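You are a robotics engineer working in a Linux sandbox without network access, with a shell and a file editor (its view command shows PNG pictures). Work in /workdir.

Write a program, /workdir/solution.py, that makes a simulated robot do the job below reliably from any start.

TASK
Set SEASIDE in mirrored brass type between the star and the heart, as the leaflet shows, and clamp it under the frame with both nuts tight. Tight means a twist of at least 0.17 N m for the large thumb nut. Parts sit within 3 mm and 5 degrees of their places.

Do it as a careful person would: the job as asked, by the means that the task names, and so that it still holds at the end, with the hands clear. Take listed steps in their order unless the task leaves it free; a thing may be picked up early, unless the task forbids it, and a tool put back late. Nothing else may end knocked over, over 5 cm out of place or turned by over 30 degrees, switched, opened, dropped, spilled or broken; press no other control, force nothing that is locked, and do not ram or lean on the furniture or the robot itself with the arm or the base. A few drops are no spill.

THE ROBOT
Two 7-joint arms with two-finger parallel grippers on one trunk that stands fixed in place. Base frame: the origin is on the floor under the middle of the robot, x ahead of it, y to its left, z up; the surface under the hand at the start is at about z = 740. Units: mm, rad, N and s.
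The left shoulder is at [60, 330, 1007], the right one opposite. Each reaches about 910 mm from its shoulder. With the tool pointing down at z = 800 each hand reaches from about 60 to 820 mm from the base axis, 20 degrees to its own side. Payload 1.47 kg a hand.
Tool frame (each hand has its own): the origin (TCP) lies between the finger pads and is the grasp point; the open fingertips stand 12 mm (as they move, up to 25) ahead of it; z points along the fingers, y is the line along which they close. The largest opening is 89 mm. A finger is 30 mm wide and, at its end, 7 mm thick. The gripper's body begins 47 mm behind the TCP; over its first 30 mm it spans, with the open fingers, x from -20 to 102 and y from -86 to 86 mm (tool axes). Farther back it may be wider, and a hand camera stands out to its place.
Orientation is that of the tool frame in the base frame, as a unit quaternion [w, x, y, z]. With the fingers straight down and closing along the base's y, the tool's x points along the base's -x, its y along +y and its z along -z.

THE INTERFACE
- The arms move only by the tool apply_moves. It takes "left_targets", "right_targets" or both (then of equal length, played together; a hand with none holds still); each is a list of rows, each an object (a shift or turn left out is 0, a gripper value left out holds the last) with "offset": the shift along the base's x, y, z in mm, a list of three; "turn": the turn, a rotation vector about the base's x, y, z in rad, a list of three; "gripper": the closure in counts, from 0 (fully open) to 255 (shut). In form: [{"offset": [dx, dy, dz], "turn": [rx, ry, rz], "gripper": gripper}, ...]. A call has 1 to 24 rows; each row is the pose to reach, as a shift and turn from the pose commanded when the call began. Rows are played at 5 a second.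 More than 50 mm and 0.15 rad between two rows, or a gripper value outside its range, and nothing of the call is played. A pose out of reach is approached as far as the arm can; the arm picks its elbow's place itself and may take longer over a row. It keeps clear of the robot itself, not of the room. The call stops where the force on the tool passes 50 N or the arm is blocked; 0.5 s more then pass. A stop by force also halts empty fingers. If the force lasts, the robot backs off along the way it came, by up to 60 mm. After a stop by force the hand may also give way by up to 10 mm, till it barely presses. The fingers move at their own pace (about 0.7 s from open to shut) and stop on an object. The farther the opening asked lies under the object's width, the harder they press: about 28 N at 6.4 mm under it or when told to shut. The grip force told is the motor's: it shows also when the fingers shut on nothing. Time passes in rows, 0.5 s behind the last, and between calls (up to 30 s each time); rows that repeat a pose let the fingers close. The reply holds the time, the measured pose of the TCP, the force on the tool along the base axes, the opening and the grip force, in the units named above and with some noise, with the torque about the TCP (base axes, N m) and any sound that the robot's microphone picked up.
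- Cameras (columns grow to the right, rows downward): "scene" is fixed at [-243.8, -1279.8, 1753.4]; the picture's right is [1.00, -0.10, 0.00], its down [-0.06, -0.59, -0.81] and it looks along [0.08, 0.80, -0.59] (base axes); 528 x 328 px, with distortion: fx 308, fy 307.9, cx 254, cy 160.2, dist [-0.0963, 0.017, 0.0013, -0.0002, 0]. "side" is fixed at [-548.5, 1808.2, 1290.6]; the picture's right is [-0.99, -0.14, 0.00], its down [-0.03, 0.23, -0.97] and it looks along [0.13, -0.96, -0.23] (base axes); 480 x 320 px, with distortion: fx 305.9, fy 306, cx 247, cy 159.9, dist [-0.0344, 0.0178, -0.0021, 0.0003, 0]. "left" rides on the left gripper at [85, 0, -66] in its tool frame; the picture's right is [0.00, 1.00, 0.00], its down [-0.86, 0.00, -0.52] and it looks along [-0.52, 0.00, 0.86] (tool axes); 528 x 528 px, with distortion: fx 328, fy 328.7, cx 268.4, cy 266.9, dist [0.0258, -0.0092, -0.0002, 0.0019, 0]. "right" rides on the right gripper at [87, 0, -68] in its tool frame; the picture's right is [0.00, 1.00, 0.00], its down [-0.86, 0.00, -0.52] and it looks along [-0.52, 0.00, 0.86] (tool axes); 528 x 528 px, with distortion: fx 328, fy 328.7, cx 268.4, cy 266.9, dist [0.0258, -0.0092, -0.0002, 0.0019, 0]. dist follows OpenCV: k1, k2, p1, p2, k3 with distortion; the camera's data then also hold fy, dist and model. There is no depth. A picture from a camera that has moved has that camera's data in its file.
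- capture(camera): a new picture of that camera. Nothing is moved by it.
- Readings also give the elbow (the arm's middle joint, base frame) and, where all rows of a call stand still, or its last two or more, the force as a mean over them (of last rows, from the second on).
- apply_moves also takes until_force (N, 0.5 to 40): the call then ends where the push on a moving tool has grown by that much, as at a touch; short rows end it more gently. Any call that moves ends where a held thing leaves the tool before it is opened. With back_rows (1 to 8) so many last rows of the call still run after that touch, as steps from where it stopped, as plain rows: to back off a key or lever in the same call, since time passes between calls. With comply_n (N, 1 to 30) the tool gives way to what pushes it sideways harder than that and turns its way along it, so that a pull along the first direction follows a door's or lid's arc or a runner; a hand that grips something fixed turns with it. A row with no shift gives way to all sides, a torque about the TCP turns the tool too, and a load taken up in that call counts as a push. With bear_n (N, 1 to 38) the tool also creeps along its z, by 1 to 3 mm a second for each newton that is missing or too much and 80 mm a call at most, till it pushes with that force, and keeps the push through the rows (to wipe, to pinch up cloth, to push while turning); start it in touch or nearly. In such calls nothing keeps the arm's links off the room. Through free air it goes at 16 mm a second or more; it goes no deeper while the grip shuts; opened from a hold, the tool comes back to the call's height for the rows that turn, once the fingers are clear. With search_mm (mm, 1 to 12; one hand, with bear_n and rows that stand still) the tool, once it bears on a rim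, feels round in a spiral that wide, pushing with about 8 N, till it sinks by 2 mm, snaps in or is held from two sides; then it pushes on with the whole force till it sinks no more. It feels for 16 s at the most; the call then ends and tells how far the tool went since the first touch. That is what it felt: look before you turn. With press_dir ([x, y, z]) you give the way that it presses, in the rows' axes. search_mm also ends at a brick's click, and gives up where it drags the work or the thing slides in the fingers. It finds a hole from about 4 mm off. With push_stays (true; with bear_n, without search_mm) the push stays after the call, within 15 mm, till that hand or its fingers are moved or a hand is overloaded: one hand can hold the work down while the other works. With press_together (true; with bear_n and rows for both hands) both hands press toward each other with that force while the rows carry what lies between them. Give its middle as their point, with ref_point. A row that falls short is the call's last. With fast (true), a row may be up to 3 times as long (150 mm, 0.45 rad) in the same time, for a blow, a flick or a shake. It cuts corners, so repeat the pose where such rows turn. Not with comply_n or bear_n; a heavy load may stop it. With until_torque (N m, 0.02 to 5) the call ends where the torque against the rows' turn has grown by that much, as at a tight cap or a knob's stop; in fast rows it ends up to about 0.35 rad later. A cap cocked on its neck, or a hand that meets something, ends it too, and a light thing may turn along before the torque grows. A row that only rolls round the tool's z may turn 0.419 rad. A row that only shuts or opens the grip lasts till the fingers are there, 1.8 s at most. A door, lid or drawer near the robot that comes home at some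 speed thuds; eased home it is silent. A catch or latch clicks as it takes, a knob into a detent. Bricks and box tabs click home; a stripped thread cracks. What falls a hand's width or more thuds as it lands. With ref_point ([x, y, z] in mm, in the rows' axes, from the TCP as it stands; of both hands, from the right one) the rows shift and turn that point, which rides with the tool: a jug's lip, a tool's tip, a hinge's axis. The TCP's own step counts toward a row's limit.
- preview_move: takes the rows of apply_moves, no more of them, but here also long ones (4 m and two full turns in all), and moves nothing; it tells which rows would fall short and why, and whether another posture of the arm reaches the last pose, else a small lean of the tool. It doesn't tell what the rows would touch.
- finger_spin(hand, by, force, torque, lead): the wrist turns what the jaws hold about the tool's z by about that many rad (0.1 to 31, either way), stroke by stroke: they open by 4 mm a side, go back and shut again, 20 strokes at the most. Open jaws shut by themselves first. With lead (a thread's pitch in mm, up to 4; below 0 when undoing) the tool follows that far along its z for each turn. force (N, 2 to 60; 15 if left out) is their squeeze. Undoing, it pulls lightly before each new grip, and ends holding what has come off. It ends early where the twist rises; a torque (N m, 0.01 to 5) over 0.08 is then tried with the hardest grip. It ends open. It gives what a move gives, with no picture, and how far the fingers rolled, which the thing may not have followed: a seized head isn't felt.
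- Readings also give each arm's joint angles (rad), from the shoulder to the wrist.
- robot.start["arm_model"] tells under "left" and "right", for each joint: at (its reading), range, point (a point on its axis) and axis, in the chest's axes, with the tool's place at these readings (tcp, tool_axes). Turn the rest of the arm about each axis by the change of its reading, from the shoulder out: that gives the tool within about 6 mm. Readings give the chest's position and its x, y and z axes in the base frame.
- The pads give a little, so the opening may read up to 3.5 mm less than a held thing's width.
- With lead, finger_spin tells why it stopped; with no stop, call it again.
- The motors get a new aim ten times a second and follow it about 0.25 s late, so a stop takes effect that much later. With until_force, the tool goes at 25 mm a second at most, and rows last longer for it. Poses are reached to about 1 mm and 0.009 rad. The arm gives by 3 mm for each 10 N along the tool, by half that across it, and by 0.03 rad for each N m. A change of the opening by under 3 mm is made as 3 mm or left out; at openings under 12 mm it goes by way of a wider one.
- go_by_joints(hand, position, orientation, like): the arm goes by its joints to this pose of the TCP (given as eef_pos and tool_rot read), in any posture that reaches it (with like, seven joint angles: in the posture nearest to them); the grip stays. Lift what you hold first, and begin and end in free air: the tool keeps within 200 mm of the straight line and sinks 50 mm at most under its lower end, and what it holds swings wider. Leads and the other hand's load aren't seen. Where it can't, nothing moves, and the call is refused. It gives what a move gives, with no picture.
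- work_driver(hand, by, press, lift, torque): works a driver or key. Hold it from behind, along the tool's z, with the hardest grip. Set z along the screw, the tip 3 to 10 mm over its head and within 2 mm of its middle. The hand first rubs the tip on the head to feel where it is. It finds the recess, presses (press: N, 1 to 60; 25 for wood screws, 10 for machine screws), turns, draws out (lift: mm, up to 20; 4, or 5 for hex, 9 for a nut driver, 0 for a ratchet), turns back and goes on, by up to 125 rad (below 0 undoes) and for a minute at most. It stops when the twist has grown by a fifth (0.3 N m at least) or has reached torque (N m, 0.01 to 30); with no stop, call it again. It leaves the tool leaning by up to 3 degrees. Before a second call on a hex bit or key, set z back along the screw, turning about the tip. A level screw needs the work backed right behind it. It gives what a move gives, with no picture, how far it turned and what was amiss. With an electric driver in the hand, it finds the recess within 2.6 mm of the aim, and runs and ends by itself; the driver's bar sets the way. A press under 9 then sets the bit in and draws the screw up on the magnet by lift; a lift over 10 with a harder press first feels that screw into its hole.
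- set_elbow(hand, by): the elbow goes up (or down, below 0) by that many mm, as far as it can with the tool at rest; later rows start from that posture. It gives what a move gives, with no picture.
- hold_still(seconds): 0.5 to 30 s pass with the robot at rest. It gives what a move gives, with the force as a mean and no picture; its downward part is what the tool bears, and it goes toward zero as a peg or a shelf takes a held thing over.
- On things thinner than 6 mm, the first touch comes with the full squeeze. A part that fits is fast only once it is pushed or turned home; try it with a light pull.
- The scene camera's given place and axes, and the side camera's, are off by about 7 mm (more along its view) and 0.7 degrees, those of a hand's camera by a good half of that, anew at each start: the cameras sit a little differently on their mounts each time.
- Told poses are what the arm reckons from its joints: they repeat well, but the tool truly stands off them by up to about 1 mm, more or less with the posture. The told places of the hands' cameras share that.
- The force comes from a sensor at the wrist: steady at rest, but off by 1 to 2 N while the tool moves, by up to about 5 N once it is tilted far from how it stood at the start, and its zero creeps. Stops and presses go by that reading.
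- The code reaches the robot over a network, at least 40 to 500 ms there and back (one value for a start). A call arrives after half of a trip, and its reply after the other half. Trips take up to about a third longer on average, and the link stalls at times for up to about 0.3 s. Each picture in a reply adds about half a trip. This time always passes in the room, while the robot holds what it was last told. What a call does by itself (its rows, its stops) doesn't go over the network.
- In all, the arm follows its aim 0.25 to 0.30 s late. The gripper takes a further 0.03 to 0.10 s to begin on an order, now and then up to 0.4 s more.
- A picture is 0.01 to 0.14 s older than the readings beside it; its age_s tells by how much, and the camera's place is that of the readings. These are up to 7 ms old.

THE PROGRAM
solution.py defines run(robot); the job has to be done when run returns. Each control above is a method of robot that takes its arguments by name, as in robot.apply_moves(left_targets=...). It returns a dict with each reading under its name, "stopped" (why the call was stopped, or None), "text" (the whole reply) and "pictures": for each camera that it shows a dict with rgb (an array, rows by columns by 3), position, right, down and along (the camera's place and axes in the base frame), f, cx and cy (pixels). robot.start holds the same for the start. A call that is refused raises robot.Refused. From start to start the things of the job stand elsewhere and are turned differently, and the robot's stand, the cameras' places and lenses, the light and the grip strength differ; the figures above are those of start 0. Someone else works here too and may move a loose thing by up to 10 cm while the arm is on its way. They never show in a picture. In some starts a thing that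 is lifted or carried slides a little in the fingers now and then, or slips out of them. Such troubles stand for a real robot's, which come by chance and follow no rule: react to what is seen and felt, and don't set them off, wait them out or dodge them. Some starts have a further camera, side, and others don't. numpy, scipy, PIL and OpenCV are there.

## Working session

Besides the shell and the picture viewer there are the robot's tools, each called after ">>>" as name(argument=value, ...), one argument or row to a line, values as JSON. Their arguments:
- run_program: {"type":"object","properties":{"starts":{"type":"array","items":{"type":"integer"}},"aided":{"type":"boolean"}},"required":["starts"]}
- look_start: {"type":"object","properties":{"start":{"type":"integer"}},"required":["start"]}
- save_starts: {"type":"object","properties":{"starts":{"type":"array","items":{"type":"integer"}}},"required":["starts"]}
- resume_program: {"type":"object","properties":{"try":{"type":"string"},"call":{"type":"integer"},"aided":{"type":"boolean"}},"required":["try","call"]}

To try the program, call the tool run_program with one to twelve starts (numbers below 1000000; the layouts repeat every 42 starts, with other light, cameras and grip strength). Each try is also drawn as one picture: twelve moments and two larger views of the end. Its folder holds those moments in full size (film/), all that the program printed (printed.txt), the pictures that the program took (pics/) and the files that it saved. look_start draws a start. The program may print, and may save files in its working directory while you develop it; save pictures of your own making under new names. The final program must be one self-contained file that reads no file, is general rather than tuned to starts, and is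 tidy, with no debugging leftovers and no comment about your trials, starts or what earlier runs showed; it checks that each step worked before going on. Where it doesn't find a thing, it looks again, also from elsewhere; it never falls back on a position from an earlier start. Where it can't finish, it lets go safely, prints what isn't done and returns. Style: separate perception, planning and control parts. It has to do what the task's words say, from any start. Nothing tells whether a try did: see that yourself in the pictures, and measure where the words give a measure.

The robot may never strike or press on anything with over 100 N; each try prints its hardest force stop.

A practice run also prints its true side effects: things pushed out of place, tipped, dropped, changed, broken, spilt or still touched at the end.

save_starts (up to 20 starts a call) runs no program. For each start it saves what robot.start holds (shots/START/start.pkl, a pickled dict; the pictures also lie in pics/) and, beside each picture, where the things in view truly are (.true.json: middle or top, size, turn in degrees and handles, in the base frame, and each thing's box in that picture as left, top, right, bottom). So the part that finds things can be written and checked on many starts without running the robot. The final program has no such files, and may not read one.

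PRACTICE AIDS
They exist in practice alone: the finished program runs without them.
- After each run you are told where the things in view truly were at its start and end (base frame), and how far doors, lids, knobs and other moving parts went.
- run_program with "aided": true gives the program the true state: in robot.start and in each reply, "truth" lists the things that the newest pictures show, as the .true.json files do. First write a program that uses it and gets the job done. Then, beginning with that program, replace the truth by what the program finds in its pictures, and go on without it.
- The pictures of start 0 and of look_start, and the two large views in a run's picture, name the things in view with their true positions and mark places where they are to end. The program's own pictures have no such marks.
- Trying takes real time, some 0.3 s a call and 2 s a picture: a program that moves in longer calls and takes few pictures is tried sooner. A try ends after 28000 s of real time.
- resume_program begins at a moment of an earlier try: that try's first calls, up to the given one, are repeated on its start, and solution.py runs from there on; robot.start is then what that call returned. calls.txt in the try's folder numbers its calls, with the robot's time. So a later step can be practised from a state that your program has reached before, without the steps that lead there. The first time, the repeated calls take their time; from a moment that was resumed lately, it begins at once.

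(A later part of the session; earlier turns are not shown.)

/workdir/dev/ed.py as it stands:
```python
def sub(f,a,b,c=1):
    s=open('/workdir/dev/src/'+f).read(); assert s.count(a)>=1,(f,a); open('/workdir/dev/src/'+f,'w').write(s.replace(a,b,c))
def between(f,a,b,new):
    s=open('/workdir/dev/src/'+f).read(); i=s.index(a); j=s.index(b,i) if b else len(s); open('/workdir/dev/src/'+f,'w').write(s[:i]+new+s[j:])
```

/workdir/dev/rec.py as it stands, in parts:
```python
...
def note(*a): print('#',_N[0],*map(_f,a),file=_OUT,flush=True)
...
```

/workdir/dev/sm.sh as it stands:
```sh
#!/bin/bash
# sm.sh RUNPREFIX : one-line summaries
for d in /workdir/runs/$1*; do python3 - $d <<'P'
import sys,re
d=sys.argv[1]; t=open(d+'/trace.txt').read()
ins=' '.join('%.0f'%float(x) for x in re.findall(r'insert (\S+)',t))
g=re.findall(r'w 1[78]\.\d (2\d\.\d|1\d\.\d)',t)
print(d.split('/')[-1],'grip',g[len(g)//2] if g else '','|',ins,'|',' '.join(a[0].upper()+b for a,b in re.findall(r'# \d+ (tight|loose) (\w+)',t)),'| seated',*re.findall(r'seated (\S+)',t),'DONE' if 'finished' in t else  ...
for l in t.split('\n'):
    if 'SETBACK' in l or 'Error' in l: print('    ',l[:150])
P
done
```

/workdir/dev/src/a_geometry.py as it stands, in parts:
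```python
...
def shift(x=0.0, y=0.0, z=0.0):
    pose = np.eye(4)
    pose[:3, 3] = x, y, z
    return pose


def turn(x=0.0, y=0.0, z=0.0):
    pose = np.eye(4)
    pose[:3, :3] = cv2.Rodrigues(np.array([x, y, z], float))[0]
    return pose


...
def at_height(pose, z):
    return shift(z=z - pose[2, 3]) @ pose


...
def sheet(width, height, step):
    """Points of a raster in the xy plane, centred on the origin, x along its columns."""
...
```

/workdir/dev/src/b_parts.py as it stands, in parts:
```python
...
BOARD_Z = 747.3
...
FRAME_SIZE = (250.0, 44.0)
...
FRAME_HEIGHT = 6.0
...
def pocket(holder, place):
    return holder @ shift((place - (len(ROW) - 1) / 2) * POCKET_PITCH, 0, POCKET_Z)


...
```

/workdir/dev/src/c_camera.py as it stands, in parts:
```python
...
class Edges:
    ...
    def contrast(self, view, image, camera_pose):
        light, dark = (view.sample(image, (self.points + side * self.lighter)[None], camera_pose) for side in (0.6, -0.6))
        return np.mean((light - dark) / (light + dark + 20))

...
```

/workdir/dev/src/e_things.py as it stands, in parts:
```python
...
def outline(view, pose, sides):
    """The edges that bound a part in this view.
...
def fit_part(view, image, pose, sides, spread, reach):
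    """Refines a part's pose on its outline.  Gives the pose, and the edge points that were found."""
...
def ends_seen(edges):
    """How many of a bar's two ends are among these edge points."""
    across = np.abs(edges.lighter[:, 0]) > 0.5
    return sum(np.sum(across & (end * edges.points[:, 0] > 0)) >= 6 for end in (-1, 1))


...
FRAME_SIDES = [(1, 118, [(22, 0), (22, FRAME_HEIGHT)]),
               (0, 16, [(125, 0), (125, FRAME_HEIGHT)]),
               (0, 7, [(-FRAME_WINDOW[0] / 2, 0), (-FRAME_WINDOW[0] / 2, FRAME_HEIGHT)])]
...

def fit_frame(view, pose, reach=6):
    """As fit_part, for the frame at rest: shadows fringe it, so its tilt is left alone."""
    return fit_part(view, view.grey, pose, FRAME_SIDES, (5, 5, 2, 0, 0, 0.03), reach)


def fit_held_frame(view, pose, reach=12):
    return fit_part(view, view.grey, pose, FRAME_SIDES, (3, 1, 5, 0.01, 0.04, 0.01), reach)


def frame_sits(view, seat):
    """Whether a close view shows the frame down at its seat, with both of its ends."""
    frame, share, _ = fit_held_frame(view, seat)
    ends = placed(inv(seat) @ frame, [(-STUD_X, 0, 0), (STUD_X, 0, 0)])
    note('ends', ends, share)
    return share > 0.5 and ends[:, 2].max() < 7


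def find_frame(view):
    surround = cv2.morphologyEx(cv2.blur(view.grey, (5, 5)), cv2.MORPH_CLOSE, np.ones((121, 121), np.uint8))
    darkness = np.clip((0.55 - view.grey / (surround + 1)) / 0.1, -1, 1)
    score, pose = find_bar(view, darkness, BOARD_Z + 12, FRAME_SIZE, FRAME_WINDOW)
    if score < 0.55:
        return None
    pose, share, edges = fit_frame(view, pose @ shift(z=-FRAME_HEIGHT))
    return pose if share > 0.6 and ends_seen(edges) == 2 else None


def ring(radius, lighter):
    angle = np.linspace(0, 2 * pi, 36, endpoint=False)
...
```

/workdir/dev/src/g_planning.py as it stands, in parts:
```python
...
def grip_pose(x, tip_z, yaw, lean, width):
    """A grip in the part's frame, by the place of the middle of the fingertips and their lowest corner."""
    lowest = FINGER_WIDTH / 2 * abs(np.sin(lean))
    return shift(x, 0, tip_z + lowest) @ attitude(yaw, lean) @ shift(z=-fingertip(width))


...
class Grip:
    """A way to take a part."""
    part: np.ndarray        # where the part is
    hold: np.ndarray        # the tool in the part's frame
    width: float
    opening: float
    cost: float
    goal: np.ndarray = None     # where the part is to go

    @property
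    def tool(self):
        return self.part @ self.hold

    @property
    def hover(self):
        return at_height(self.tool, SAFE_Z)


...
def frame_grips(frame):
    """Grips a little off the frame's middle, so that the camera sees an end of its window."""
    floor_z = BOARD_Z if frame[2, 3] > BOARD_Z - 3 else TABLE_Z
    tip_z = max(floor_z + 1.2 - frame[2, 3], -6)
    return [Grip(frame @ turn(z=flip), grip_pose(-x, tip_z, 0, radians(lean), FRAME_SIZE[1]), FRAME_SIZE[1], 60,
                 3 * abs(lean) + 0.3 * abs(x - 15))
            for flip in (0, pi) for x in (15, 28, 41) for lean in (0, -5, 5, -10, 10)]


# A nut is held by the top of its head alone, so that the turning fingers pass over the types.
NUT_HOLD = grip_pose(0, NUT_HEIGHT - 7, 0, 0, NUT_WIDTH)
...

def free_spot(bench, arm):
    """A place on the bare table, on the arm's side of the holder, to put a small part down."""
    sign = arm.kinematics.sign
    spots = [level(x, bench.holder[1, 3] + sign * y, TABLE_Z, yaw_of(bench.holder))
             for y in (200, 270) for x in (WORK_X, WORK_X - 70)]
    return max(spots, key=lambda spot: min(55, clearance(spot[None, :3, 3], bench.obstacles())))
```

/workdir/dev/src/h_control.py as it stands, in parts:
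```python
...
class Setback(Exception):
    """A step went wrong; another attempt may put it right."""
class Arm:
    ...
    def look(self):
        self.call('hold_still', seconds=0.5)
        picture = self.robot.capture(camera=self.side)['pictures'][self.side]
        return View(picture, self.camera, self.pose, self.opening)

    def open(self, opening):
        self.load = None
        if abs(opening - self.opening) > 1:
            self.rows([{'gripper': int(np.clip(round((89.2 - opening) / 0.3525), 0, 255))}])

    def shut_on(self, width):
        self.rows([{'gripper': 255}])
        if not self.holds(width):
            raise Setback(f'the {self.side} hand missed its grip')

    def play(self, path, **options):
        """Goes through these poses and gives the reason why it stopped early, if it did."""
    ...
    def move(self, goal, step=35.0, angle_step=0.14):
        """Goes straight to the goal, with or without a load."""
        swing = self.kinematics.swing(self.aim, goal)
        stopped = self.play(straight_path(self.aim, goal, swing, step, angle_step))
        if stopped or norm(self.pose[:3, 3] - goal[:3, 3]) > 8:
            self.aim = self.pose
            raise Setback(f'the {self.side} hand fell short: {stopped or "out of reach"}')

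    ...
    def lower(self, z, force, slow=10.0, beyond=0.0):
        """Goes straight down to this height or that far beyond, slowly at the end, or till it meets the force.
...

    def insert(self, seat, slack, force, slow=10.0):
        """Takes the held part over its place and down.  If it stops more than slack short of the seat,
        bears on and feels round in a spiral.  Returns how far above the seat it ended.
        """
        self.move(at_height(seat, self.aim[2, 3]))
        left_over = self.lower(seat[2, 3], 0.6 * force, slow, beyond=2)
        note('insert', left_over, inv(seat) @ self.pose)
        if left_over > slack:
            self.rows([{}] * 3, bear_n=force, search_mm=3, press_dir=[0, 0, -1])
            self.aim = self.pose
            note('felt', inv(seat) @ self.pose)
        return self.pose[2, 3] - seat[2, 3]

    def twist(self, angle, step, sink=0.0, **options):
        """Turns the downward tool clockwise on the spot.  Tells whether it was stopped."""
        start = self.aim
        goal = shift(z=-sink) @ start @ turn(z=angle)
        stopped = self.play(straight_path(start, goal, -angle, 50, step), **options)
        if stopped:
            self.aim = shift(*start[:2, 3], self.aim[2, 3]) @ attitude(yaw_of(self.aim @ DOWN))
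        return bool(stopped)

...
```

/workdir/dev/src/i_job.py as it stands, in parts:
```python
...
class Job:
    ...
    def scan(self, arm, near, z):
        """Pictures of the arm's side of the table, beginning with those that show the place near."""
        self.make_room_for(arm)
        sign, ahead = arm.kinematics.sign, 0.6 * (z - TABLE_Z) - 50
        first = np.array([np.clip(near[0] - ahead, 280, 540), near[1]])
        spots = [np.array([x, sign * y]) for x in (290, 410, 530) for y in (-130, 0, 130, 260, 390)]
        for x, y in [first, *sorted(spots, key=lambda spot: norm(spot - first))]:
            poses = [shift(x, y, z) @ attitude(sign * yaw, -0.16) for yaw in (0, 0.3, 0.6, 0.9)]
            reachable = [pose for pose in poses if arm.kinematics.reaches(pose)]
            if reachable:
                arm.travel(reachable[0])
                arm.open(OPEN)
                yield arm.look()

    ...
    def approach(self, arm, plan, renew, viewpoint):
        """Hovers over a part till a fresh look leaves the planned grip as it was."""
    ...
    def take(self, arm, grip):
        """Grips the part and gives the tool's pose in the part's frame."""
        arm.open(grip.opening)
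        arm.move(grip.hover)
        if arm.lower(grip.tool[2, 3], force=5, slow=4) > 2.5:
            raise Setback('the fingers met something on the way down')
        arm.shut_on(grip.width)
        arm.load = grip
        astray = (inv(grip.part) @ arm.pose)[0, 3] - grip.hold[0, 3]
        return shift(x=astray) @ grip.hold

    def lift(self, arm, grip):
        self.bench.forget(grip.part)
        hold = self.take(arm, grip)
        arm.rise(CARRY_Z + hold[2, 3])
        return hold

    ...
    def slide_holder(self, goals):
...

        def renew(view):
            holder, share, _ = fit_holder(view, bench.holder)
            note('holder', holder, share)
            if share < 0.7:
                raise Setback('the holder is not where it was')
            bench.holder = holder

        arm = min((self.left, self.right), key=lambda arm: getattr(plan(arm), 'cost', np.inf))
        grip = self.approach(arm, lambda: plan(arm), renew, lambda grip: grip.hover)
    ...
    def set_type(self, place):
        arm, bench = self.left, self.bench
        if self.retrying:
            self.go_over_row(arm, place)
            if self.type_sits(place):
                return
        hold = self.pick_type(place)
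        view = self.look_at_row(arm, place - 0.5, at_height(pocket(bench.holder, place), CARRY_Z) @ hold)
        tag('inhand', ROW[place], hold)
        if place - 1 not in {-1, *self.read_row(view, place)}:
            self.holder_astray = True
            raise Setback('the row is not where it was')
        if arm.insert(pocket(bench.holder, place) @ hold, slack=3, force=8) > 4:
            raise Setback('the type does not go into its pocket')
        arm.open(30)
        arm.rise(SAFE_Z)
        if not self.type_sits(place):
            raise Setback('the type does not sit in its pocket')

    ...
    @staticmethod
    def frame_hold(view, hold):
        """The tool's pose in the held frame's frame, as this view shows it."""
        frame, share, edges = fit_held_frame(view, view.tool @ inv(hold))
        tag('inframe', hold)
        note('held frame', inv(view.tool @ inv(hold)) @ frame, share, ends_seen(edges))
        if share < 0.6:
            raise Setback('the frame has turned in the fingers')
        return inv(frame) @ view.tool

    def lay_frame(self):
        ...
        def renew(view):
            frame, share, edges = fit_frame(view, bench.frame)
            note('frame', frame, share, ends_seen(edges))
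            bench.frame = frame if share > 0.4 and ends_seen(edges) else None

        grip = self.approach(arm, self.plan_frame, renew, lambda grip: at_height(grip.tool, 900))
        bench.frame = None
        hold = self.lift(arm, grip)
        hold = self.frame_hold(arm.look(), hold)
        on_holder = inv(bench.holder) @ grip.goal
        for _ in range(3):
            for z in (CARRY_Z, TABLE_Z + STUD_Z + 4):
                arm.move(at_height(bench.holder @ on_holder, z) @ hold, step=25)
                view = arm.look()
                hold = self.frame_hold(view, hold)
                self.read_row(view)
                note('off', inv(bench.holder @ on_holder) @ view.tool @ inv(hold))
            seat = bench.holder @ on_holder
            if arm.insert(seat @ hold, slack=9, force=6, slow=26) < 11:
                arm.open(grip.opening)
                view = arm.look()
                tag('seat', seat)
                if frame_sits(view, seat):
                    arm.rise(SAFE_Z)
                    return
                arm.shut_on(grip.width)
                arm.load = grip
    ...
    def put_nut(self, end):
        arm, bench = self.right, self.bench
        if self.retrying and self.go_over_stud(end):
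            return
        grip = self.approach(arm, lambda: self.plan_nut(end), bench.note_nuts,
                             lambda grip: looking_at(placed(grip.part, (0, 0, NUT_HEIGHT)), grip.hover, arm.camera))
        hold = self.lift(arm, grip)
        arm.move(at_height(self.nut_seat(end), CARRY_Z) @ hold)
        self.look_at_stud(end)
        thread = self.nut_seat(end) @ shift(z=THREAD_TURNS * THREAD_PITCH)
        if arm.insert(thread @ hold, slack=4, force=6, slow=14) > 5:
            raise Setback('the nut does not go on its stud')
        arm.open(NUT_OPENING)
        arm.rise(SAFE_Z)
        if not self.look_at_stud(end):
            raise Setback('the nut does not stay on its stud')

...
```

```bash
cd /workdir/dev && python3 - <<'E'
from ed import *
sub('g_planning.py','''def free_spot(''','''def likeliest_offset(misses, play):
    """Where to try next for a hole with this much play, after these tries have missed it."""
    spots = play * sheet(10, 10, 0.33).reshape(-1, 3)
    chance = (1 + (norm(spots, axis=1) / play) ** 2) ** -2
    for miss in misses:
        chance[np.abs(spots - miss)[:, :2].max(1) < play] *= 0.1
    goes_in = np.abs(spots[:, None] - spots).max(-1) < 0.8 * play
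    return spots[np.argmax(goes_in @ chance)]


def free_spot(''')
between('h_control.py','    def insert','    def twist','''    def insert(self, seat, slack, play, force=5, slow=10.0):
        """Takes the held part over its place and down, and tells whether it came within slack of the seat.

        Where it meets the rim, it is lifted and tried a little to the side.
        """
        self.move(at_height(seat, self.aim[2, 3]))
        misses = []
        while self.lower(seat[2, 3], force, slow, beyond=2) > slack:
            note('miss', self.pose[2, 3] - seat[2, 3], inv(seat) @ self.pose)
            misses.append((inv(seat) @ self.pose)[:3, 3])
            if len(misses) > 14:
                return False
            z = self.pose[2, 3] + 3
            self.play([at_height(self.aim, z), at_height(seat @ shift(*likeliest_offset(misses, play)), z)])
        note('insert', len(misses), self.pose[2, 3] - seat[2, 3], inv(seat) @ self.pose)
        return True

''')
sub('i_job.py',"if arm.insert(pocket(bench.holder, place) @ hold, slack=3, force=8) > 4:","if not arm.insert(pocket(bench.holder, place) @ hold, slack=4.2, play=0.6):")
sub('i_job.py',"if arm.insert(seat @ hold, slack=9, force=6, slow=26) < 11:","if arm.insert(seat @ hold, slack=11, play=1.2, force=4, slow=26):")
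sub('i_job.py',"if arm.insert(thread @ hold, slack=4, force=6, slow=14) > 5:","if not arm.insert(thread @ hold, slack=4.5, play=0.7, force=7, slow=14):")
between('e_things.py','def fit_frame','def frame_sits','''def fit_held_frame(view, pose, lengthwise=False):
    """As fit_part, for a close view.  Its place along its length needs a plain ground behind the window."""
    edges = outline(view, pose, FRAME_SIDES)
    tries = [pose @ shift(x, 0, z) for x in (np.arange(-8, 8.1, 0.5) if lengthwise else [0]) for z in np.arange(-8, 8.1)]
    if lengthwise:
        pose = max(tries, key=lambda pose: edges.contrast(view, view.grey, inv(pose) @ view.pose))
    return fit_part(view, view.grey, pose, FRAME_SIDES, (3 * lengthwise, 1, 5, 0.01, 0.04, 0.01), 12)


''')
sub('e_things.py','''    edges = outline(view, pose, FRAME_SIDES)
    tries = [pose @ shift(x, 0, z) for x in (np.arange(-8, 8.1, 0.5) if lengthwise else [0]) for z in np.arange(-8, 8.1)]
    if lengthwise:
        pose = max(tries, key=lambda pose: edges.contrast(view, view.grey, inv(pose) @ view.pose))
''','''    if lengthwise:
        edges = outline(view, pose, FRAME_SIDES)
        pose = max((pose @ shift(x, 0, z) for x in np.arange(-8, 8.1, 0.5) for z in np.arange(-8, 8.1)),
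                   key=lambda pose: edges.contrast(view, view.grey, inv(pose) @ view.pose))
''')
sub('e_things.py','''    pose, share, edges = fit_frame(view, pose @ shift(z=-FRAME_HEIGHT))
''','''    pose, share, edges = fit_part(view, view.grey, pose @ shift(z=-FRAME_HEIGHT), FRAME_SIDES, (5, 5, 2, 0, 0, 0.03), 6)
    note('frame', pose, score, share, ends_seen(edges))
''')
sub('e_things.py','return pose if share > 0.6 and ends_seen(edges) == 2 else None\n\n\ndef ring','return pose if share > 0.45 and ends_seen(edges) == 2 else None\n\n\ndef ring')
between('g_planning.py','    floor_z = BOARD_Z if frame','# A nut is held','''    return [Grip(frame @ turn(z=flip), grip_pose(-x, -5, 0, radians(lean), FRAME_SIZE[1]), FRAME_SIZE[1], 62,
                 3 * abs(lean) + 0.3 * abs(x - 15), leeway=9)
            for flip in (0, pi) for x in (15, 28, 41) for lean in (0, -5, 5, -10, 10)]


''')
sub('g_planning.py','''    goal: np.ndarray = None     # where the part is to go
''','''    leeway: float = 2.5         # how far short of their height the fingers may meet the floor
    goal: np.ndarray = None     # where the part is to go
''')
between('i_job.py','        if arm.lower(grip.tool[2, 3], force=5, slow=4)','    def lift','''        short = arm.lower(grip.tool[2, 3], force=5, slow=grip.leeway + 2)
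        if short > grip.leeway:
            raise Setback('the fingers met something on the way down')
        if short > 1.5:
            arm.move(shift(z=1.5) @ arm.aim)
        arm.shut_on(grip.width)
        arm.load = grip
        x, _, z = (inv(grip.part) @ arm.pose - grip.hold)[:3, 3]
        return shift(x, 0, z) @ grip.hold

''')
between('i_job.py','''        def renew(view):
            frame,''','''        on_holder = inv''','''        def renew(view):
            bench.frame = find_frame(view)

        grip = self.approach(arm, self.plan_frame, renew, lambda grip: at_height(grip.tool, 990))
        bench.frame = None
        hold = self.lift(arm, grip)
        hold = self.frame_hold(arm.look(), hold, lengthwise=True)
''')
sub('i_job.py','def frame_hold(view, hold):','def frame_hold(view, hold, lengthwise=False):')
sub('i_job.py','fit_held_frame(view, view.tool @ inv(hold))','fit_held_frame(view, view.tool @ inv(hold), lengthwise)')
sub('i_job.py','for x in (290, 410, 530) for y in (-130, 0, 130, 260, 390)]','for x in (290, 410, 530, 650) for y in (-130, 0, 130, 260, 390)]')
s=open('sm.sh').read().replace("""'%.0f'%float(x) for x in re.findall(r'insert (\\S+)',t)""","""('%s/%.0f'%(a,float(x))).replace('0/','').replace('-0','0') for a,x in re.findall(r'insert (\\S+) (\\S+)',t)""").replace("if 'SETBACK' in l or 'Error' in l","if 'SETBACK' in l or 'Error:' in l")
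open('sm.sh','w').write(s)
E
grep -n "fit_frame" src/*.py; ./build.sh
```

```text
1645 ../solution.py
```

>>> run_program(
  starts=[4,11,12,13,14,15,16,17],
  aided=true,
)

```text
start 4: the program ran to its end; ended at 998 s after 545 calls; force stops 0; side effects: none; picture: runs/021_start4/film.png
truly, at the start (base frame, mm): type holder middle [582.0, -25.0, 760.0], turned -34.0 degrees; star type middle [612.0, 168.0, 760.0], turned -90.0 degrees; letter s type middle [684.0, 228.0, 760.0], turned 90.0 degrees; letter e type middle [540.0, 348.0, 760.0], turned -82.0 degrees; letter a type middle [540.0, 168.0, 760.0], turned -90.0 degrees; letter s type middle [601.0, 276.0, 760.0], turned 91.0 degrees; letter i type middle [540.0, 288.0, 760.0], turned -96.0 degrees; letter d type middle [684.0, 288.0, 760.0], turned 90.0 degrees; letter e type middle [612.0, 228.0, 760.0], turned 180.0 degrees; heart type middle [540.0, 228.0, 760.0], turned -85.0 degrees; clamp frame middle [651.0, -368.0, 759.0], turned -98.0 degrees; large thumb nut middle [577.0, -303.0, 758.0], turned -4.0 degrees; large thumb nut middle [551.0, -364.0, 758.0], turned -98.0 degrees; type board middle [610.0, 270.0, 744.0], turned -90.0 degrees; letter t type middle [612.0, 348.0, 760.0], turned 85.0 degrees; letter f type middle [684.0, 168.0, 760.0], turned -90.0 degrees
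truly, at the end (base frame, mm): type holder middle [400.0, -55.0, 760.0], turned -86.0 degrees; star type middle [407.0, -139.0, 766.0], turned -86.0 degrees; letter s type middle [405.0, -118.0, 766.0], turned 94.0 degrees; letter e type middle [395.0, 8.0, 766.0], turned -86.0 degrees; letter a type middle [402.0, -76.0, 766.0], turned -85.0 degrees; letter s type middle [400.0, -55.0, 766.0], turned 94.0 degrees; letter i type middle [399.0, -34.0, 766.0], turned -86.0 degrees; letter d type middle [396.0, -13.0, 766.0], turned -85.0 degrees; letter e type middle [403.0, -97.0, 766.0], turned -85.0 degrees; clamp frame middle [400.0, -54.0, 763.0], turned -86.0 degrees; large thumb nut middle [577.0, -310.0, 759.0], turned -4.0 degrees; large thumb nut middle [391.0, 57.0, 783.0], turned -101.0 degrees; clamp board middle [597.0, -360.0, 748.0], turned -98.0 degrees; eyelet tin middle [515.0, -575.0, 755.0], turned -84.0 degrees; letter t type middle [612.0, 348.0, 760.0], turned 85.0 degrees; type board middle [610.0, 270.0, 744.0], turned -90.0 degrees
   raise Setback(f'{what} is not to be seen')
<run_path>.Setback: a nut is not to be seen

start 11: the program ran to its end; ended at 1295 s after 882 calls; force stops 0; side effects: none; picture: runs/021_start11/film.png
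truly, at the start (base frame, mm): type holder middle [606.0, -118.0, 760.0], turned 29.0 degrees; star type middle [630.0, 115.0, 760.0], turned -82.0 degrees; letter s type middle [704.0, 172.0, 760.0], turned 76.0 degrees; letter e type middle [540.0, 298.0, 760.0], turned -82.0 degrees; letter a type middle [540.0, 118.0, 760.0], turned -90.0 degrees; letter s type middle [631.0, 244.0, 760.0], turned 110.0 degrees; letter i type middle [540.0, 238.0, 760.0], turned -96.0 degrees; letter d type middle [684.0, 238.0, 760.0], turned 90.0 degrees; letter e type middle [612.0, 178.0, 760.0], turned -180.0 degrees; heart type middle [540.0, 178.0, 760.0], turned -85.0 degrees; clamp frame middle [647.0, -374.0, 759.0], turned -90.0 degrees; large thumb nut middle [548.0, -303.0, 758.0], turned -90.0 degrees; large thumb nut middle [557.0, -377.0, 758.0], turned -138.0 degrees; clamp board middle [592.0, -373.0, 748.0], turned -90.0 degrees
truly, at the end (base frame, mm): type holder middle [400.0, -85.0, 760.0], turned 86.0 degrees; star type middle [406.0, -1.0, 766.0], turned 86.0 degrees; letter s type middle [400.0, -84.0, 766.0], turned 85.0 degrees; letter e type middle [395.0, -148.0, 766.0], turned 85.0 degrees; letter a type middle [401.0, -64.0, 766.0], turned 86.0 degrees; letter s type middle [405.0, -22.0, 766.0], turned 85.0 degrees; letter i type middle [398.0, -106.0, 766.0], turned -94.0 degrees; letter d type middle [397.0, -126.0, 766.0], turned 86.0 degrees; letter e type middle [403.0, -42.0, 766.0], turned 86.0 degrees; heart type middle [394.0, -169.0, 766.0], turned 86.0 degrees; clamp frame middle [400.0, -84.0, 763.0], turned -94.0 degrees; large thumb nut middle [408.0, 27.0, 777.0], turned -113.0 degrees; large thumb nut middle [391.0, -196.0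, 777.0], turned -161.0 degrees; letter f type middle [684.0, 118.0, 760.0], turned -90.0 degrees; type board middle [610.0, 220.0, 744.0], turned -90.0 degrees; clamp board middle [592.0, -373.0, 748.0], turned -90.0 degrees
aise Setback('the nut is not on its stud')
<run_path>.Setback: the nut is not on its stud

start 12: the program ran to its end; ended at 924 s after 502 calls; force stops 0; side effects: none; picture: runs/021_start12/film.png
truly, at the start (base frame, mm): type holder middle [716.0, 81.0, 760.0], turned 102.0 degrees; star type middle [707.0, 274.0, 760.0], turned -93.0 degrees; letter s type middle [782.0, 330.0, 760.0], turned 87.0 degrees; letter e type middle [644.0, 457.0, 760.0], turned -85.0 degrees; letter a type middle [635.0, 277.0, 760.0], turned -93.0 degrees; letter s type middle [724.0, 384.0, 760.0], turned -156.0 degrees; letter i type middle [641.0, 397.0, 760.0], turned -99.0 degrees; letter d type middle [785.0, 390.0, 760.0], turned 87.0 degrees; letter e type middle [724.0, 339.0, 760.0], turned -54.0 degrees; heart type middle [656.0, 326.0, 760.0], turned -76.0 degrees; clamp frame middle [753.0, -231.0, 759.0], turned -86.0 degrees; large thumb nut middle [648.0, -169.0, 758.0], turned -86.0 degrees; large thumb nut middle [654.0, -249.0, 758.0], turned -86.0 degrees; clamp board middle [698.0, -236.0, 748.0], turned -86.0 degrees
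truly, at the end (base frame, mm): type holder middle [399.0, 62.0, 760.0], turned 92.0 degrees; star type middle [396.0, 146.0, 766.0], turned 92.0 degrees; letter s type middle [397.0, 125.0, 766.0], turned 92.0 degrees; letter e type middle [402.0, -1.0, 766.0], turned 92.0 degrees; letter a type middle [399.0, 83.0, 766.0], turned 92.0 degrees; letter s type middle [399.0, 62.0, 766.0], turned -88.0 degrees; letter i type middle [400.0, 42.0, 766.0], turned -88.0 degrees; letter d type middle [401.0, 21.0, 766.0], turned 92.0 degrees; letter e type middle [398.0, 104.0, 766.0], turned 92.0 degrees; heart type middle [402.0, -22.0, 766.0], turned 92.0 degrees; clamp frame middle [399.0, 63.0, 763.0], turned -88.0 degrees; large thumb nut middle [395.0, 174.0, 783.0], turned -85.0 degrees; large thumb nut middle [403.0, -50.0, 783.0], turned -85.0 degrees; eyelet tin middle [615.0, -475.0, 755.0], turned -84.0 degrees; clamp board middle [698.0, -236.0, 748.0], turned -86.0 degrees; red tape gun middle [499.0, -577.0, 769.0], turned 0.0 degrees
truly, parts that move: brown carton left bottom flap turns from 90 (shut) to 0 (open) degrees: 0 at the start, 0 to 0 on the way, 0 at the end
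   raise Setback(f'{what} is not to be seen')
<run_path>.Setback: a nut is not to be seen

start 13: the program ran to its end; ended at 890 s after 552 calls; force stops 0; side effects: none; picture: runs/021_start13/film.png
truly, at the start (base frame, mm): type holder middle [557.0, -104.0, 760.0], turned -5.0 degrees; star type middle [612.0, 118.0, 760.0], turned -90.0 degrees; letter s type middle [684.0, 178.0, 760.0], turned 90.0 degrees; letter e type middle [540.0, 298.0, 760.0], turned -82.0 degrees; letter a type middle [540.0, 118.0, 760.0], turned -90.0 degrees; letter s type middle [612.0, 238.0, 760.0], turned 0.0 degrees; letter i type middle [540.0, 238.0, 760.0], turned -96.0 degrees; letter d type middle [684.0, 238.0, 760.0], turned 90.0 degrees; letter e type middle [612.0, 178.0, 760.0], turned -180.0 degrees; heart type middle [540.0, 178.0, 760.0], turned -85.0 degrees; clamp frame middle [658.0, -374.0, 759.0], turned -86.0 degrees; large thumb nut middle [554.0, -310.0, 758.0], turned -86.0 degrees; large thumb nut middle [559.0, -390.0, 758.0], turned -86.0 degrees; type board middle [610.0, 220.0, 744.0], turned -90.0 degrees; letter t type middle [612.0, 298.0, 760.0], turned 85.0 degrees; letter f type middle [684.0, 118.0, 760.0], turned -90.0 degrees
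truly, at the end (base frame, mm): type holder middle [399.0, -86.0, 760.0], turned 84.0 degrees; star type middle [408.0, -2.0, 766.0], turned 84.0 degrees; letter s type middle [399.0, -86.0, 766.0], turned 84.0 degrees; letter e type middle [404.0, -44.0, 766.0], turned 84.0 degrees; letter a type middle [402.0, -65.0, 766.0], turned 84.0 degrees; letter s type middle [406.0, -23.0, 766.0], turned 84.0 degrees; letter i type middle [397.0, -107.0, 766.0], turned -96.0 degrees; letter d type middle [395.0, -127.0, 766.0], turned 84.0 degrees; letter e type middle [393.0, -148.0, 766.0], turned 84.0 degrees; heart type middle [391.0, -169.0, 766.0], turned 84.0 degrees; clamp frame middle [400.0, -86.0, 763.0], turned -96.0 degrees; large thumb nut middle [410.0, 26.0, 777.0], turned -109.0 degrees; large thumb nut middle [388.0, -197.0, 777.0], turned -109.0 degrees; eyelet tin middle [515.0, -625.0, 755.0], turned -84.0 degrees; red tape gun middle [399.0, -728.0, 769.0], turned 0.0 degrees; clamp board middle [603.0, -377.0, 748.0], turned -86.0 degrees

start 14: the program ran to its end; ended at 739 s after 404 calls; force stops 0; side effects: none; picture: runs/021_start14/film.png
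truly, at the start (base frame, mm): type holder middle [607.0, 9.0, 760.0], turned -18.0 degrees; star type middle [662.0, 168.0, 760.0], turned -90.0 degrees; letter s type middle [730.0, 247.0, 760.0], turned -86.0 degrees; letter e type middle [590.0, 348.0, 760.0], turned -82.0 degrees; letter a type middle [590.0, 168.0, 760.0], turned -90.0 degrees; letter s type middle [662.0, 288.0, 760.0], turned 0.0 degrees; letter i type middle [590.0, 288.0, 760.0], turned -96.0 degrees; letter d type middle [734.0, 288.0, 760.0], turned 90.0 degrees; letter e type middle [662.0, 228.0, 760.0], turned -180.0 degrees; heart type middle [601.0, 239.0, 760.0], turned 56.0 degrees; clamp frame middle [719.0, -316.0, 756.0], turned -77.0 degrees; large thumb nut middle [598.0, -255.0, 758.0], turned -61.0 degrees; large thumb nut middle [599.0, -325.0, 758.0], turned -99.0 degrees; clamp board middle [645.0, -321.0, 748.0], turned -99.0 degrees; type board middle [660.0, 270.0, 744.0], turned -90.0 degrees; letter t type middle [662.0, 348.0, 760.0], turned 85.0 degrees
truly, at the end (base frame, mm): type holder middle [400.0, -27.0, 760.0], turned -87.0 degrees; star type middle [405.0, -111.0, 766.0], turned -87.0 degrees; letter s type middle [400.0, -27.0, 766.0], turned -86.0 degrees; letter e type middle [396.0, 36.0, 766.0], turned -87.0 degrees; letter a type middle [401.0, -48.0, 766.0], turned -87.0 degrees; letter s type middle [404.0, -90.0, 766.0], turned -86.0 degrees; letter i type middle [399.0, -6.0, 766.0], turned -86.0 degrees; letter d type middle [398.0, 15.0, 766.0], turned -86.0 degrees; letter e type middle [403.0, -69.0, 766.0], turned -87.0 degrees; heart type middle [395.0, 57.0, 766.0], turned -86.0 degrees; clamp frame middle [400.0, -27.0, 763.0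], turned -87.0 degrees; red tape gun middle [449.0, -677.0, 769.0], turned 0.0 degrees; eyelet tin middle [565.0, -575.0, 755.0], turned -84.0 degrees; letter t type middle [662.0, 348.0, 760.0], turned 85.0 degrees; clamp board middle [645.0, -321.0, 748.0], turned -99.0 degrees; brown carton left bottom flap middle [338.0, -850.0, 750.0], turned to 0.0 degrees (shut 90.0, open 0.0)
truly, parts that move: brown carton left bottom flap turns from 90 (shut) to 0 (open) degrees: 0 at the start, 0 to 0 on the way, 0 at the end

start 15: the program ran to its end; ended at 471 s after 287 calls; force stops 0; side effects: none; picture: runs/021_start15/film.png
truly, at the start (base frame, mm): type holder middle [713.0, -123.0, 760.0], turned -68.0 degrees; star type middle [712.0, 68.0, 760.0], turned -90.0 degrees; letter s type middle [777.0, 116.0, 760.0], turned -12.0 degrees; letter e type middle [640.0, 248.0, 760.0], turned -82.0 degrees; letter a type middle [640.0, 68.0, 760.0], turned -90.0 degrees; letter s type middle [712.0, 188.0, 760.0], turned 0.0 degrees; letter i type middle [640.0, 188.0, 760.0], turned -96.0 degrees; letter d type middle [768.0, 189.0, 760.0], turned -125.0 degrees; letter e type middle [715.0, 110.0, 760.0], turned -42.0 degrees; heart type middle [640.0, 128.0, 760.0], turned -85.0 degrees; clamp frame middle [768.0, -445.0, 759.0], turned -90.0 degrees; large thumb nut middle [668.0, -374.0, 758.0], turned -90.0 degrees; large thumb nut middle [659.0, -419.0, 758.0], turned -5.0 degrees; letter t type middle [712.0, 248.0, 760.0], turned 85.0 degrees; type board middle [710.0, 170.0, 744.0], turned -90.0 degrees; letter r type middle [784.0, 248.0, 760.0], turned -90.0 degrees
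truly, at the end (base frame, mm): type holder middle [399.0, -144.0, 760.0], turned -87.0 degrees; star type middle [712.0, 68.0, 760.0], turned -90.0 degrees; letter s type middle [779.0, 117.0, 760.0], turned -12.0 degrees; letter e type middle [396.0, -82.0, 766.0], turned -87.0 degrees; letter a type middle [400.0, -165.0, 766.0], turned -87.0 degrees; letter s type middle [399.0, -144.0, 766.0], turned -87.0 degrees; letter i type middle [398.0, -123.0, 766.0], turned -87.0 degrees; letter d type middle [397.0, -103.0, 766.0], turned -87.0 degrees; letter e type middle [401.0, -186.0, 766.0], turned -87.0 degrees; heart type middle [394.0, -60.0, 766.0], turned -87.0 degrees; clamp frame middle [768.0, -445.0, 759.0], turned -90.0 degrees; large thumb nut middle [668.0, -374.0, 758.0], turned -90.0 degrees; large thumb nut middle [659.0, -419.0, 758.0], turned -5.0 degrees; letter f type middle [784.0, 68.0, 760.0], turned -90.0 degrees; type board middle [710.0, 170.0, 744.0], turned -90.0 degrees; letter r type middle [784.0, 248.0, 760.0], turned -90.0 degrees
 {stopped or "out of reach"}')
<run_path>.Setback: the left hand fell short: out of reach

start 16: the program ran to its end; ended at 707 s after 404 calls; force stops 0; side effects: none; picture: runs/021_start16/film.png
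truly, at the start (base frame, mm): type holder middle [680.0, -128.0, 760.0], turned 4.0 degrees; star type middle [713.0, 53.0, 760.0], turned -107.0 degrees; letter s type middle [784.0, 128.0, 760.0], turned 90.0 degrees; letter e type middle [640.0, 248.0, 760.0], turned -82.0 degrees; letter a type middle [640.0, 68.0, 760.0], turned -90.0 degrees; letter s type middle [698.0, 187.0, 760.0], turned -180.0 degrees; letter i type middle [640.0, 188.0, 760.0], turned -96.0 degrees; letter d type middle [784.0, 188.0, 760.0], turned 90.0 degrees; letter e type middle [698.0, 146.0, 760.0], turned 3.0 degrees; heart type middle [640.0, 128.0, 760.0], turned -85.0 degrees; clamp frame middle [764.0, -465.0, 759.0], turned -94.0 degrees; large thumb nut middle [668.0, -388.0, 758.0], turned -94.0 degrees; large thumb nut middle [663.0, -468.0, 758.0], turned -94.0 degrees; letter t type middle [712.0, 248.0, 760.0], turned 85.0 degrees; type board middle [710.0, 170.0, 744.0], turned -90.0 degrees
truly, at the end (base frame, mm): type holder middle [399.0, -149.0, 760.0], turned -87.0 degrees; star type middle [404.0, -233.0, 766.0], turned -87.0 degrees; letter s type middle [403.0, -212.0, 766.0], turned 93.0 degrees; letter e type middle [395.0, -86.0, 766.0], turned -86.0 degrees; letter a type middle [400.0, -170.0, 766.0], turned -87.0 degrees; letter s type middle [399.0, -149.0, 766.0], turned 94.0 degrees; letter i type middle [398.0, -128.0, 766.0], turned -87.0 degrees; letter d type middle [396.0, -107.0, 766.0], turned -86.0 degrees; letter e type middle [402.0, -191.0, 766.0], turned -87.0 degrees; heart type middle [394.0, -64.0, 766.0], turned -87.0 degrees; clamp frame middle [399.0, -148.0, 763.0], turned -87.0 degrees; large thumb nut middle [405.0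, -261.0, 777.0], turned -118.0 degrees; eyelet tin middle [615.0, -675.0, 755.0], turned -84.0 degrees; red tape gun middle [499.0, -777.0, 769.0], turned 0.0 degrees; clamp board middle [709.0, -461.0, 748.0], turned -94.0 degrees

start 17: the program ran to its end; ended at 924 s after 538 calls; force stops 0; side effects: none; picture: runs/021_start17/film.png
truly, at the start (base frame, mm): type holder middle [623.0, 19.0, 760.0], turned 161.0 degrees; star type middle [662.0, 218.0, 760.0], turned -90.0 degrees; letter s type middle [715.0, 276.0, 760.0], turned -4.0 degrees; letter e type middle [590.0, 398.0, 760.0], turned -82.0 degrees; letter a type middle [590.0, 218.0, 760.0], turned -90.0 degrees; letter s type middle [678.0, 348.0, 760.0], turned -99.0 degrees; letter i type middle [590.0, 338.0, 760.0], turned -96.0 degrees; letter d type middle [734.0, 338.0, 760.0], turned 90.0 degrees; letter e type middle [662.0, 278.0, 760.0], turned 180.0 degrees; heart type middle [590.0, 278.0, 760.0], turned -85.0 degrees; clamp frame middle [717.0, -301.0, 759.0], turned -93.0 degrees; large thumb nut middle [620.0, -227.0, 758.0], turned -93.0 degrees; large thumb nut middle [617.0, -307.0, 758.0], turned -93.0 degrees; type board middle [660.0, 320.0, 744.0], turned -90.0 degrees; letter t type middle [662.0, 398.0, 760.0], turned 85.0 degrees; clamp board middle [662.0, -299.0, 748.0], turned -93.0 degrees
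truly, at the end (base frame, mm): type holder middle [399.0, 3.0, 760.0], turned 94.0 degrees; star type middle [394.0, 87.0, 766.0], turned 94.0 degrees; letter s type middle [395.0, 65.0, 766.0], turned -86.0 degrees; letter e type middle [397.0, 44.0, 766.0], turned 94.0 degrees; letter a type middle [398.0, 23.0, 766.0], turned 94.0 degrees; letter s type middle [400.0, 3.0, 766.0], turned -86.0 degrees; letter i type middle [401.0, -18.0, 766.0], turned -86.0 degrees; letter d type middle [403.0, -39.0, 766.0], turned 94.0 degrees; letter e type middle [404.0, -60.0, 766.0], turned 94.0 degrees; heart type middle [406.0, -82.0, 766.0], turned 94.0 degrees; clamp frame middle [399.0, 4.0, 763.0], turned -86.0 degrees; large thumb nut middle [392.0, 115.0, 783.0], turned -93.0 degrees; large thumb nut middle [407.0, -109.0, 783.0], turned -93.0 degrees; clamp board middle [662.0, -299.0, 748.0], turned -93.0 degrees; eyelet tin middle [565.0, -525.0, 755.0], turned -84.0 degrees; red tape gun middle [449.0, -628.0, 769.0], turned 0.0 degrees
truly, parts that move: brown carton left bottom flap turns from 90 (shut) to 0 (open) degrees: 0 at the start, 0 to 0 on the way, 0 at the end
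   raise Setback(f'{what} is not to be seen')
<run_path>.Setback: a nut is not to be seen
```

```bash
cd /workdir/dev && ./sm.sh 021; wc -l src/*
```

```text
021_start11 grip 28.2 | 0 0 0 0 0 1/0 0 0 0 12/0 0 0 | T7 T7 | seated 1.00 0.75 
     # 45 SETBACK set_type [0] the left hand missed its grip
     # 93 SETBACK set_type [1] a part slipped out of the left hand
     # 197 SETBACK set_type [6] a part slipped out of the left hand
     # 389 SETBACK lay_frame [] the frame does not go down over the types
     # 530 SETBACK lay_frame [] the frame does not go down over the types
     # 622 SETBACK put_nut [1] the nut does not stay on its stud
     # 687 SETBACK put_nut [1] a nut is not to be seen
     # 753 SETBACK put_nut [1] a nut is not to be seen
     # 762 SETBACK tighten [1] the nut is not on its stud
     # 766 SETBACK tighten [1] the nut is not on its stud
     # 770 SETBACK tighten [1] the nut is not on its stud
     # 870 SETBACK tighten [1] the nut is not on its stud
     # 874 SETBACK tighten [1] the nut is not on its stud
     # 878 SETBACK tighten [1] the nut is not on its stud
     # 882 SETBACK tighten [1] the nut is not on its stud
021_start12 grip 28.0 | 0 0 0 0 0 0 0 0 0 10 0 0 |  | seated 
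     # 305 SETBACK put_nut [1] the nut does not stay on its stud
     # 370 SETBACK put_nut [1] a nut is not to be seen
     # 436 SETBACK put_nut [1] a nut is not to be seen
     # 502 SETBACK put_nut [1] a nut is not to be seen
021_start13 grip 25.8 | 0 0 0 0 0 0 0 0 0 1 0 0 | T7 T7 T0 | seated 0.75 0.50 0.75 DONE
     # 98 SETBACK set_type [3] the left hand missed its grip
     # 357 SETBACK lay_frame [] the frame does not go down over the types
021_start14 grip 27.6 | 0 0 0 0 0 0 0 0 0 0 0 0 | T7 T7 T0 | seated 0.25 0.25 -0.50 DONE
     # 96 SETBACK set_type [3] the left hand missed its grip
021_start15 grip 27.7 | 0 0 0 0 0 0 0 |  | seated 
     # 166 SETBACK set_type [7] the left hand fell short: out of reach
     # 205 SETBACK set_type [7] the left hand fell short: out of reach
     # 244 SETBACK set_type [7] the left hand fell short: out of reach
     # 283 SETBACK set_type [7] the left hand fell short: out of reach
021_start16 grip 27.1 | 0 1/0 0 0 0 0 0 0 0 0 0 0 | T7 T7 T0 | seated 0.25 0.50 0.50 DONE
021_start17 grip 27.8 | 1 1/0 3 0 0 3/0 1/0 1/3 4 4/0 0 0 |  | seated 
     # 65 SETBACK set_type [1] the left hand missed its grip
     # 80 SETBACK set_type [1] a part slipped out of the left hand
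     # 105 SETBACK set_type [1] a part slipped out of the left hand
     # 341 SETBACK put_nut [1] the nut does not stay on its stud
     # 406 SETBACK put_nut [1] a nut is not to be seen
     # 472 SETBACK put_nut [1] a nut is not to be seen
     # 538 SETBACK put_nut [1] a nut is not to be seen
021_start4 grip 27.9 | 0 0 4/0 0 0 0 0 5/0 1/0 14/0 0 |  | seated 
     # 365 SETBACK put_nut [-1] the nut does not stay on its stud
     # 410 SETBACK put_nut [-1] the nut does not go on its stud
     # 479 SETBACK put_nut [-1] a nut is not to be seen
     # 545 SETBACK put_nut [-1] a nut is not to be seen
   88 src/a_geometry.py
   80 src/b_parts.py
  174 src/c_camera.py
  113 src/d_glyphs.py
  241 src/e_things.py
   93 src/f_bench.py
  224 src/g_planning.py
  150 src/h_control.py
  425 src/i_job.py
 1588 total
```

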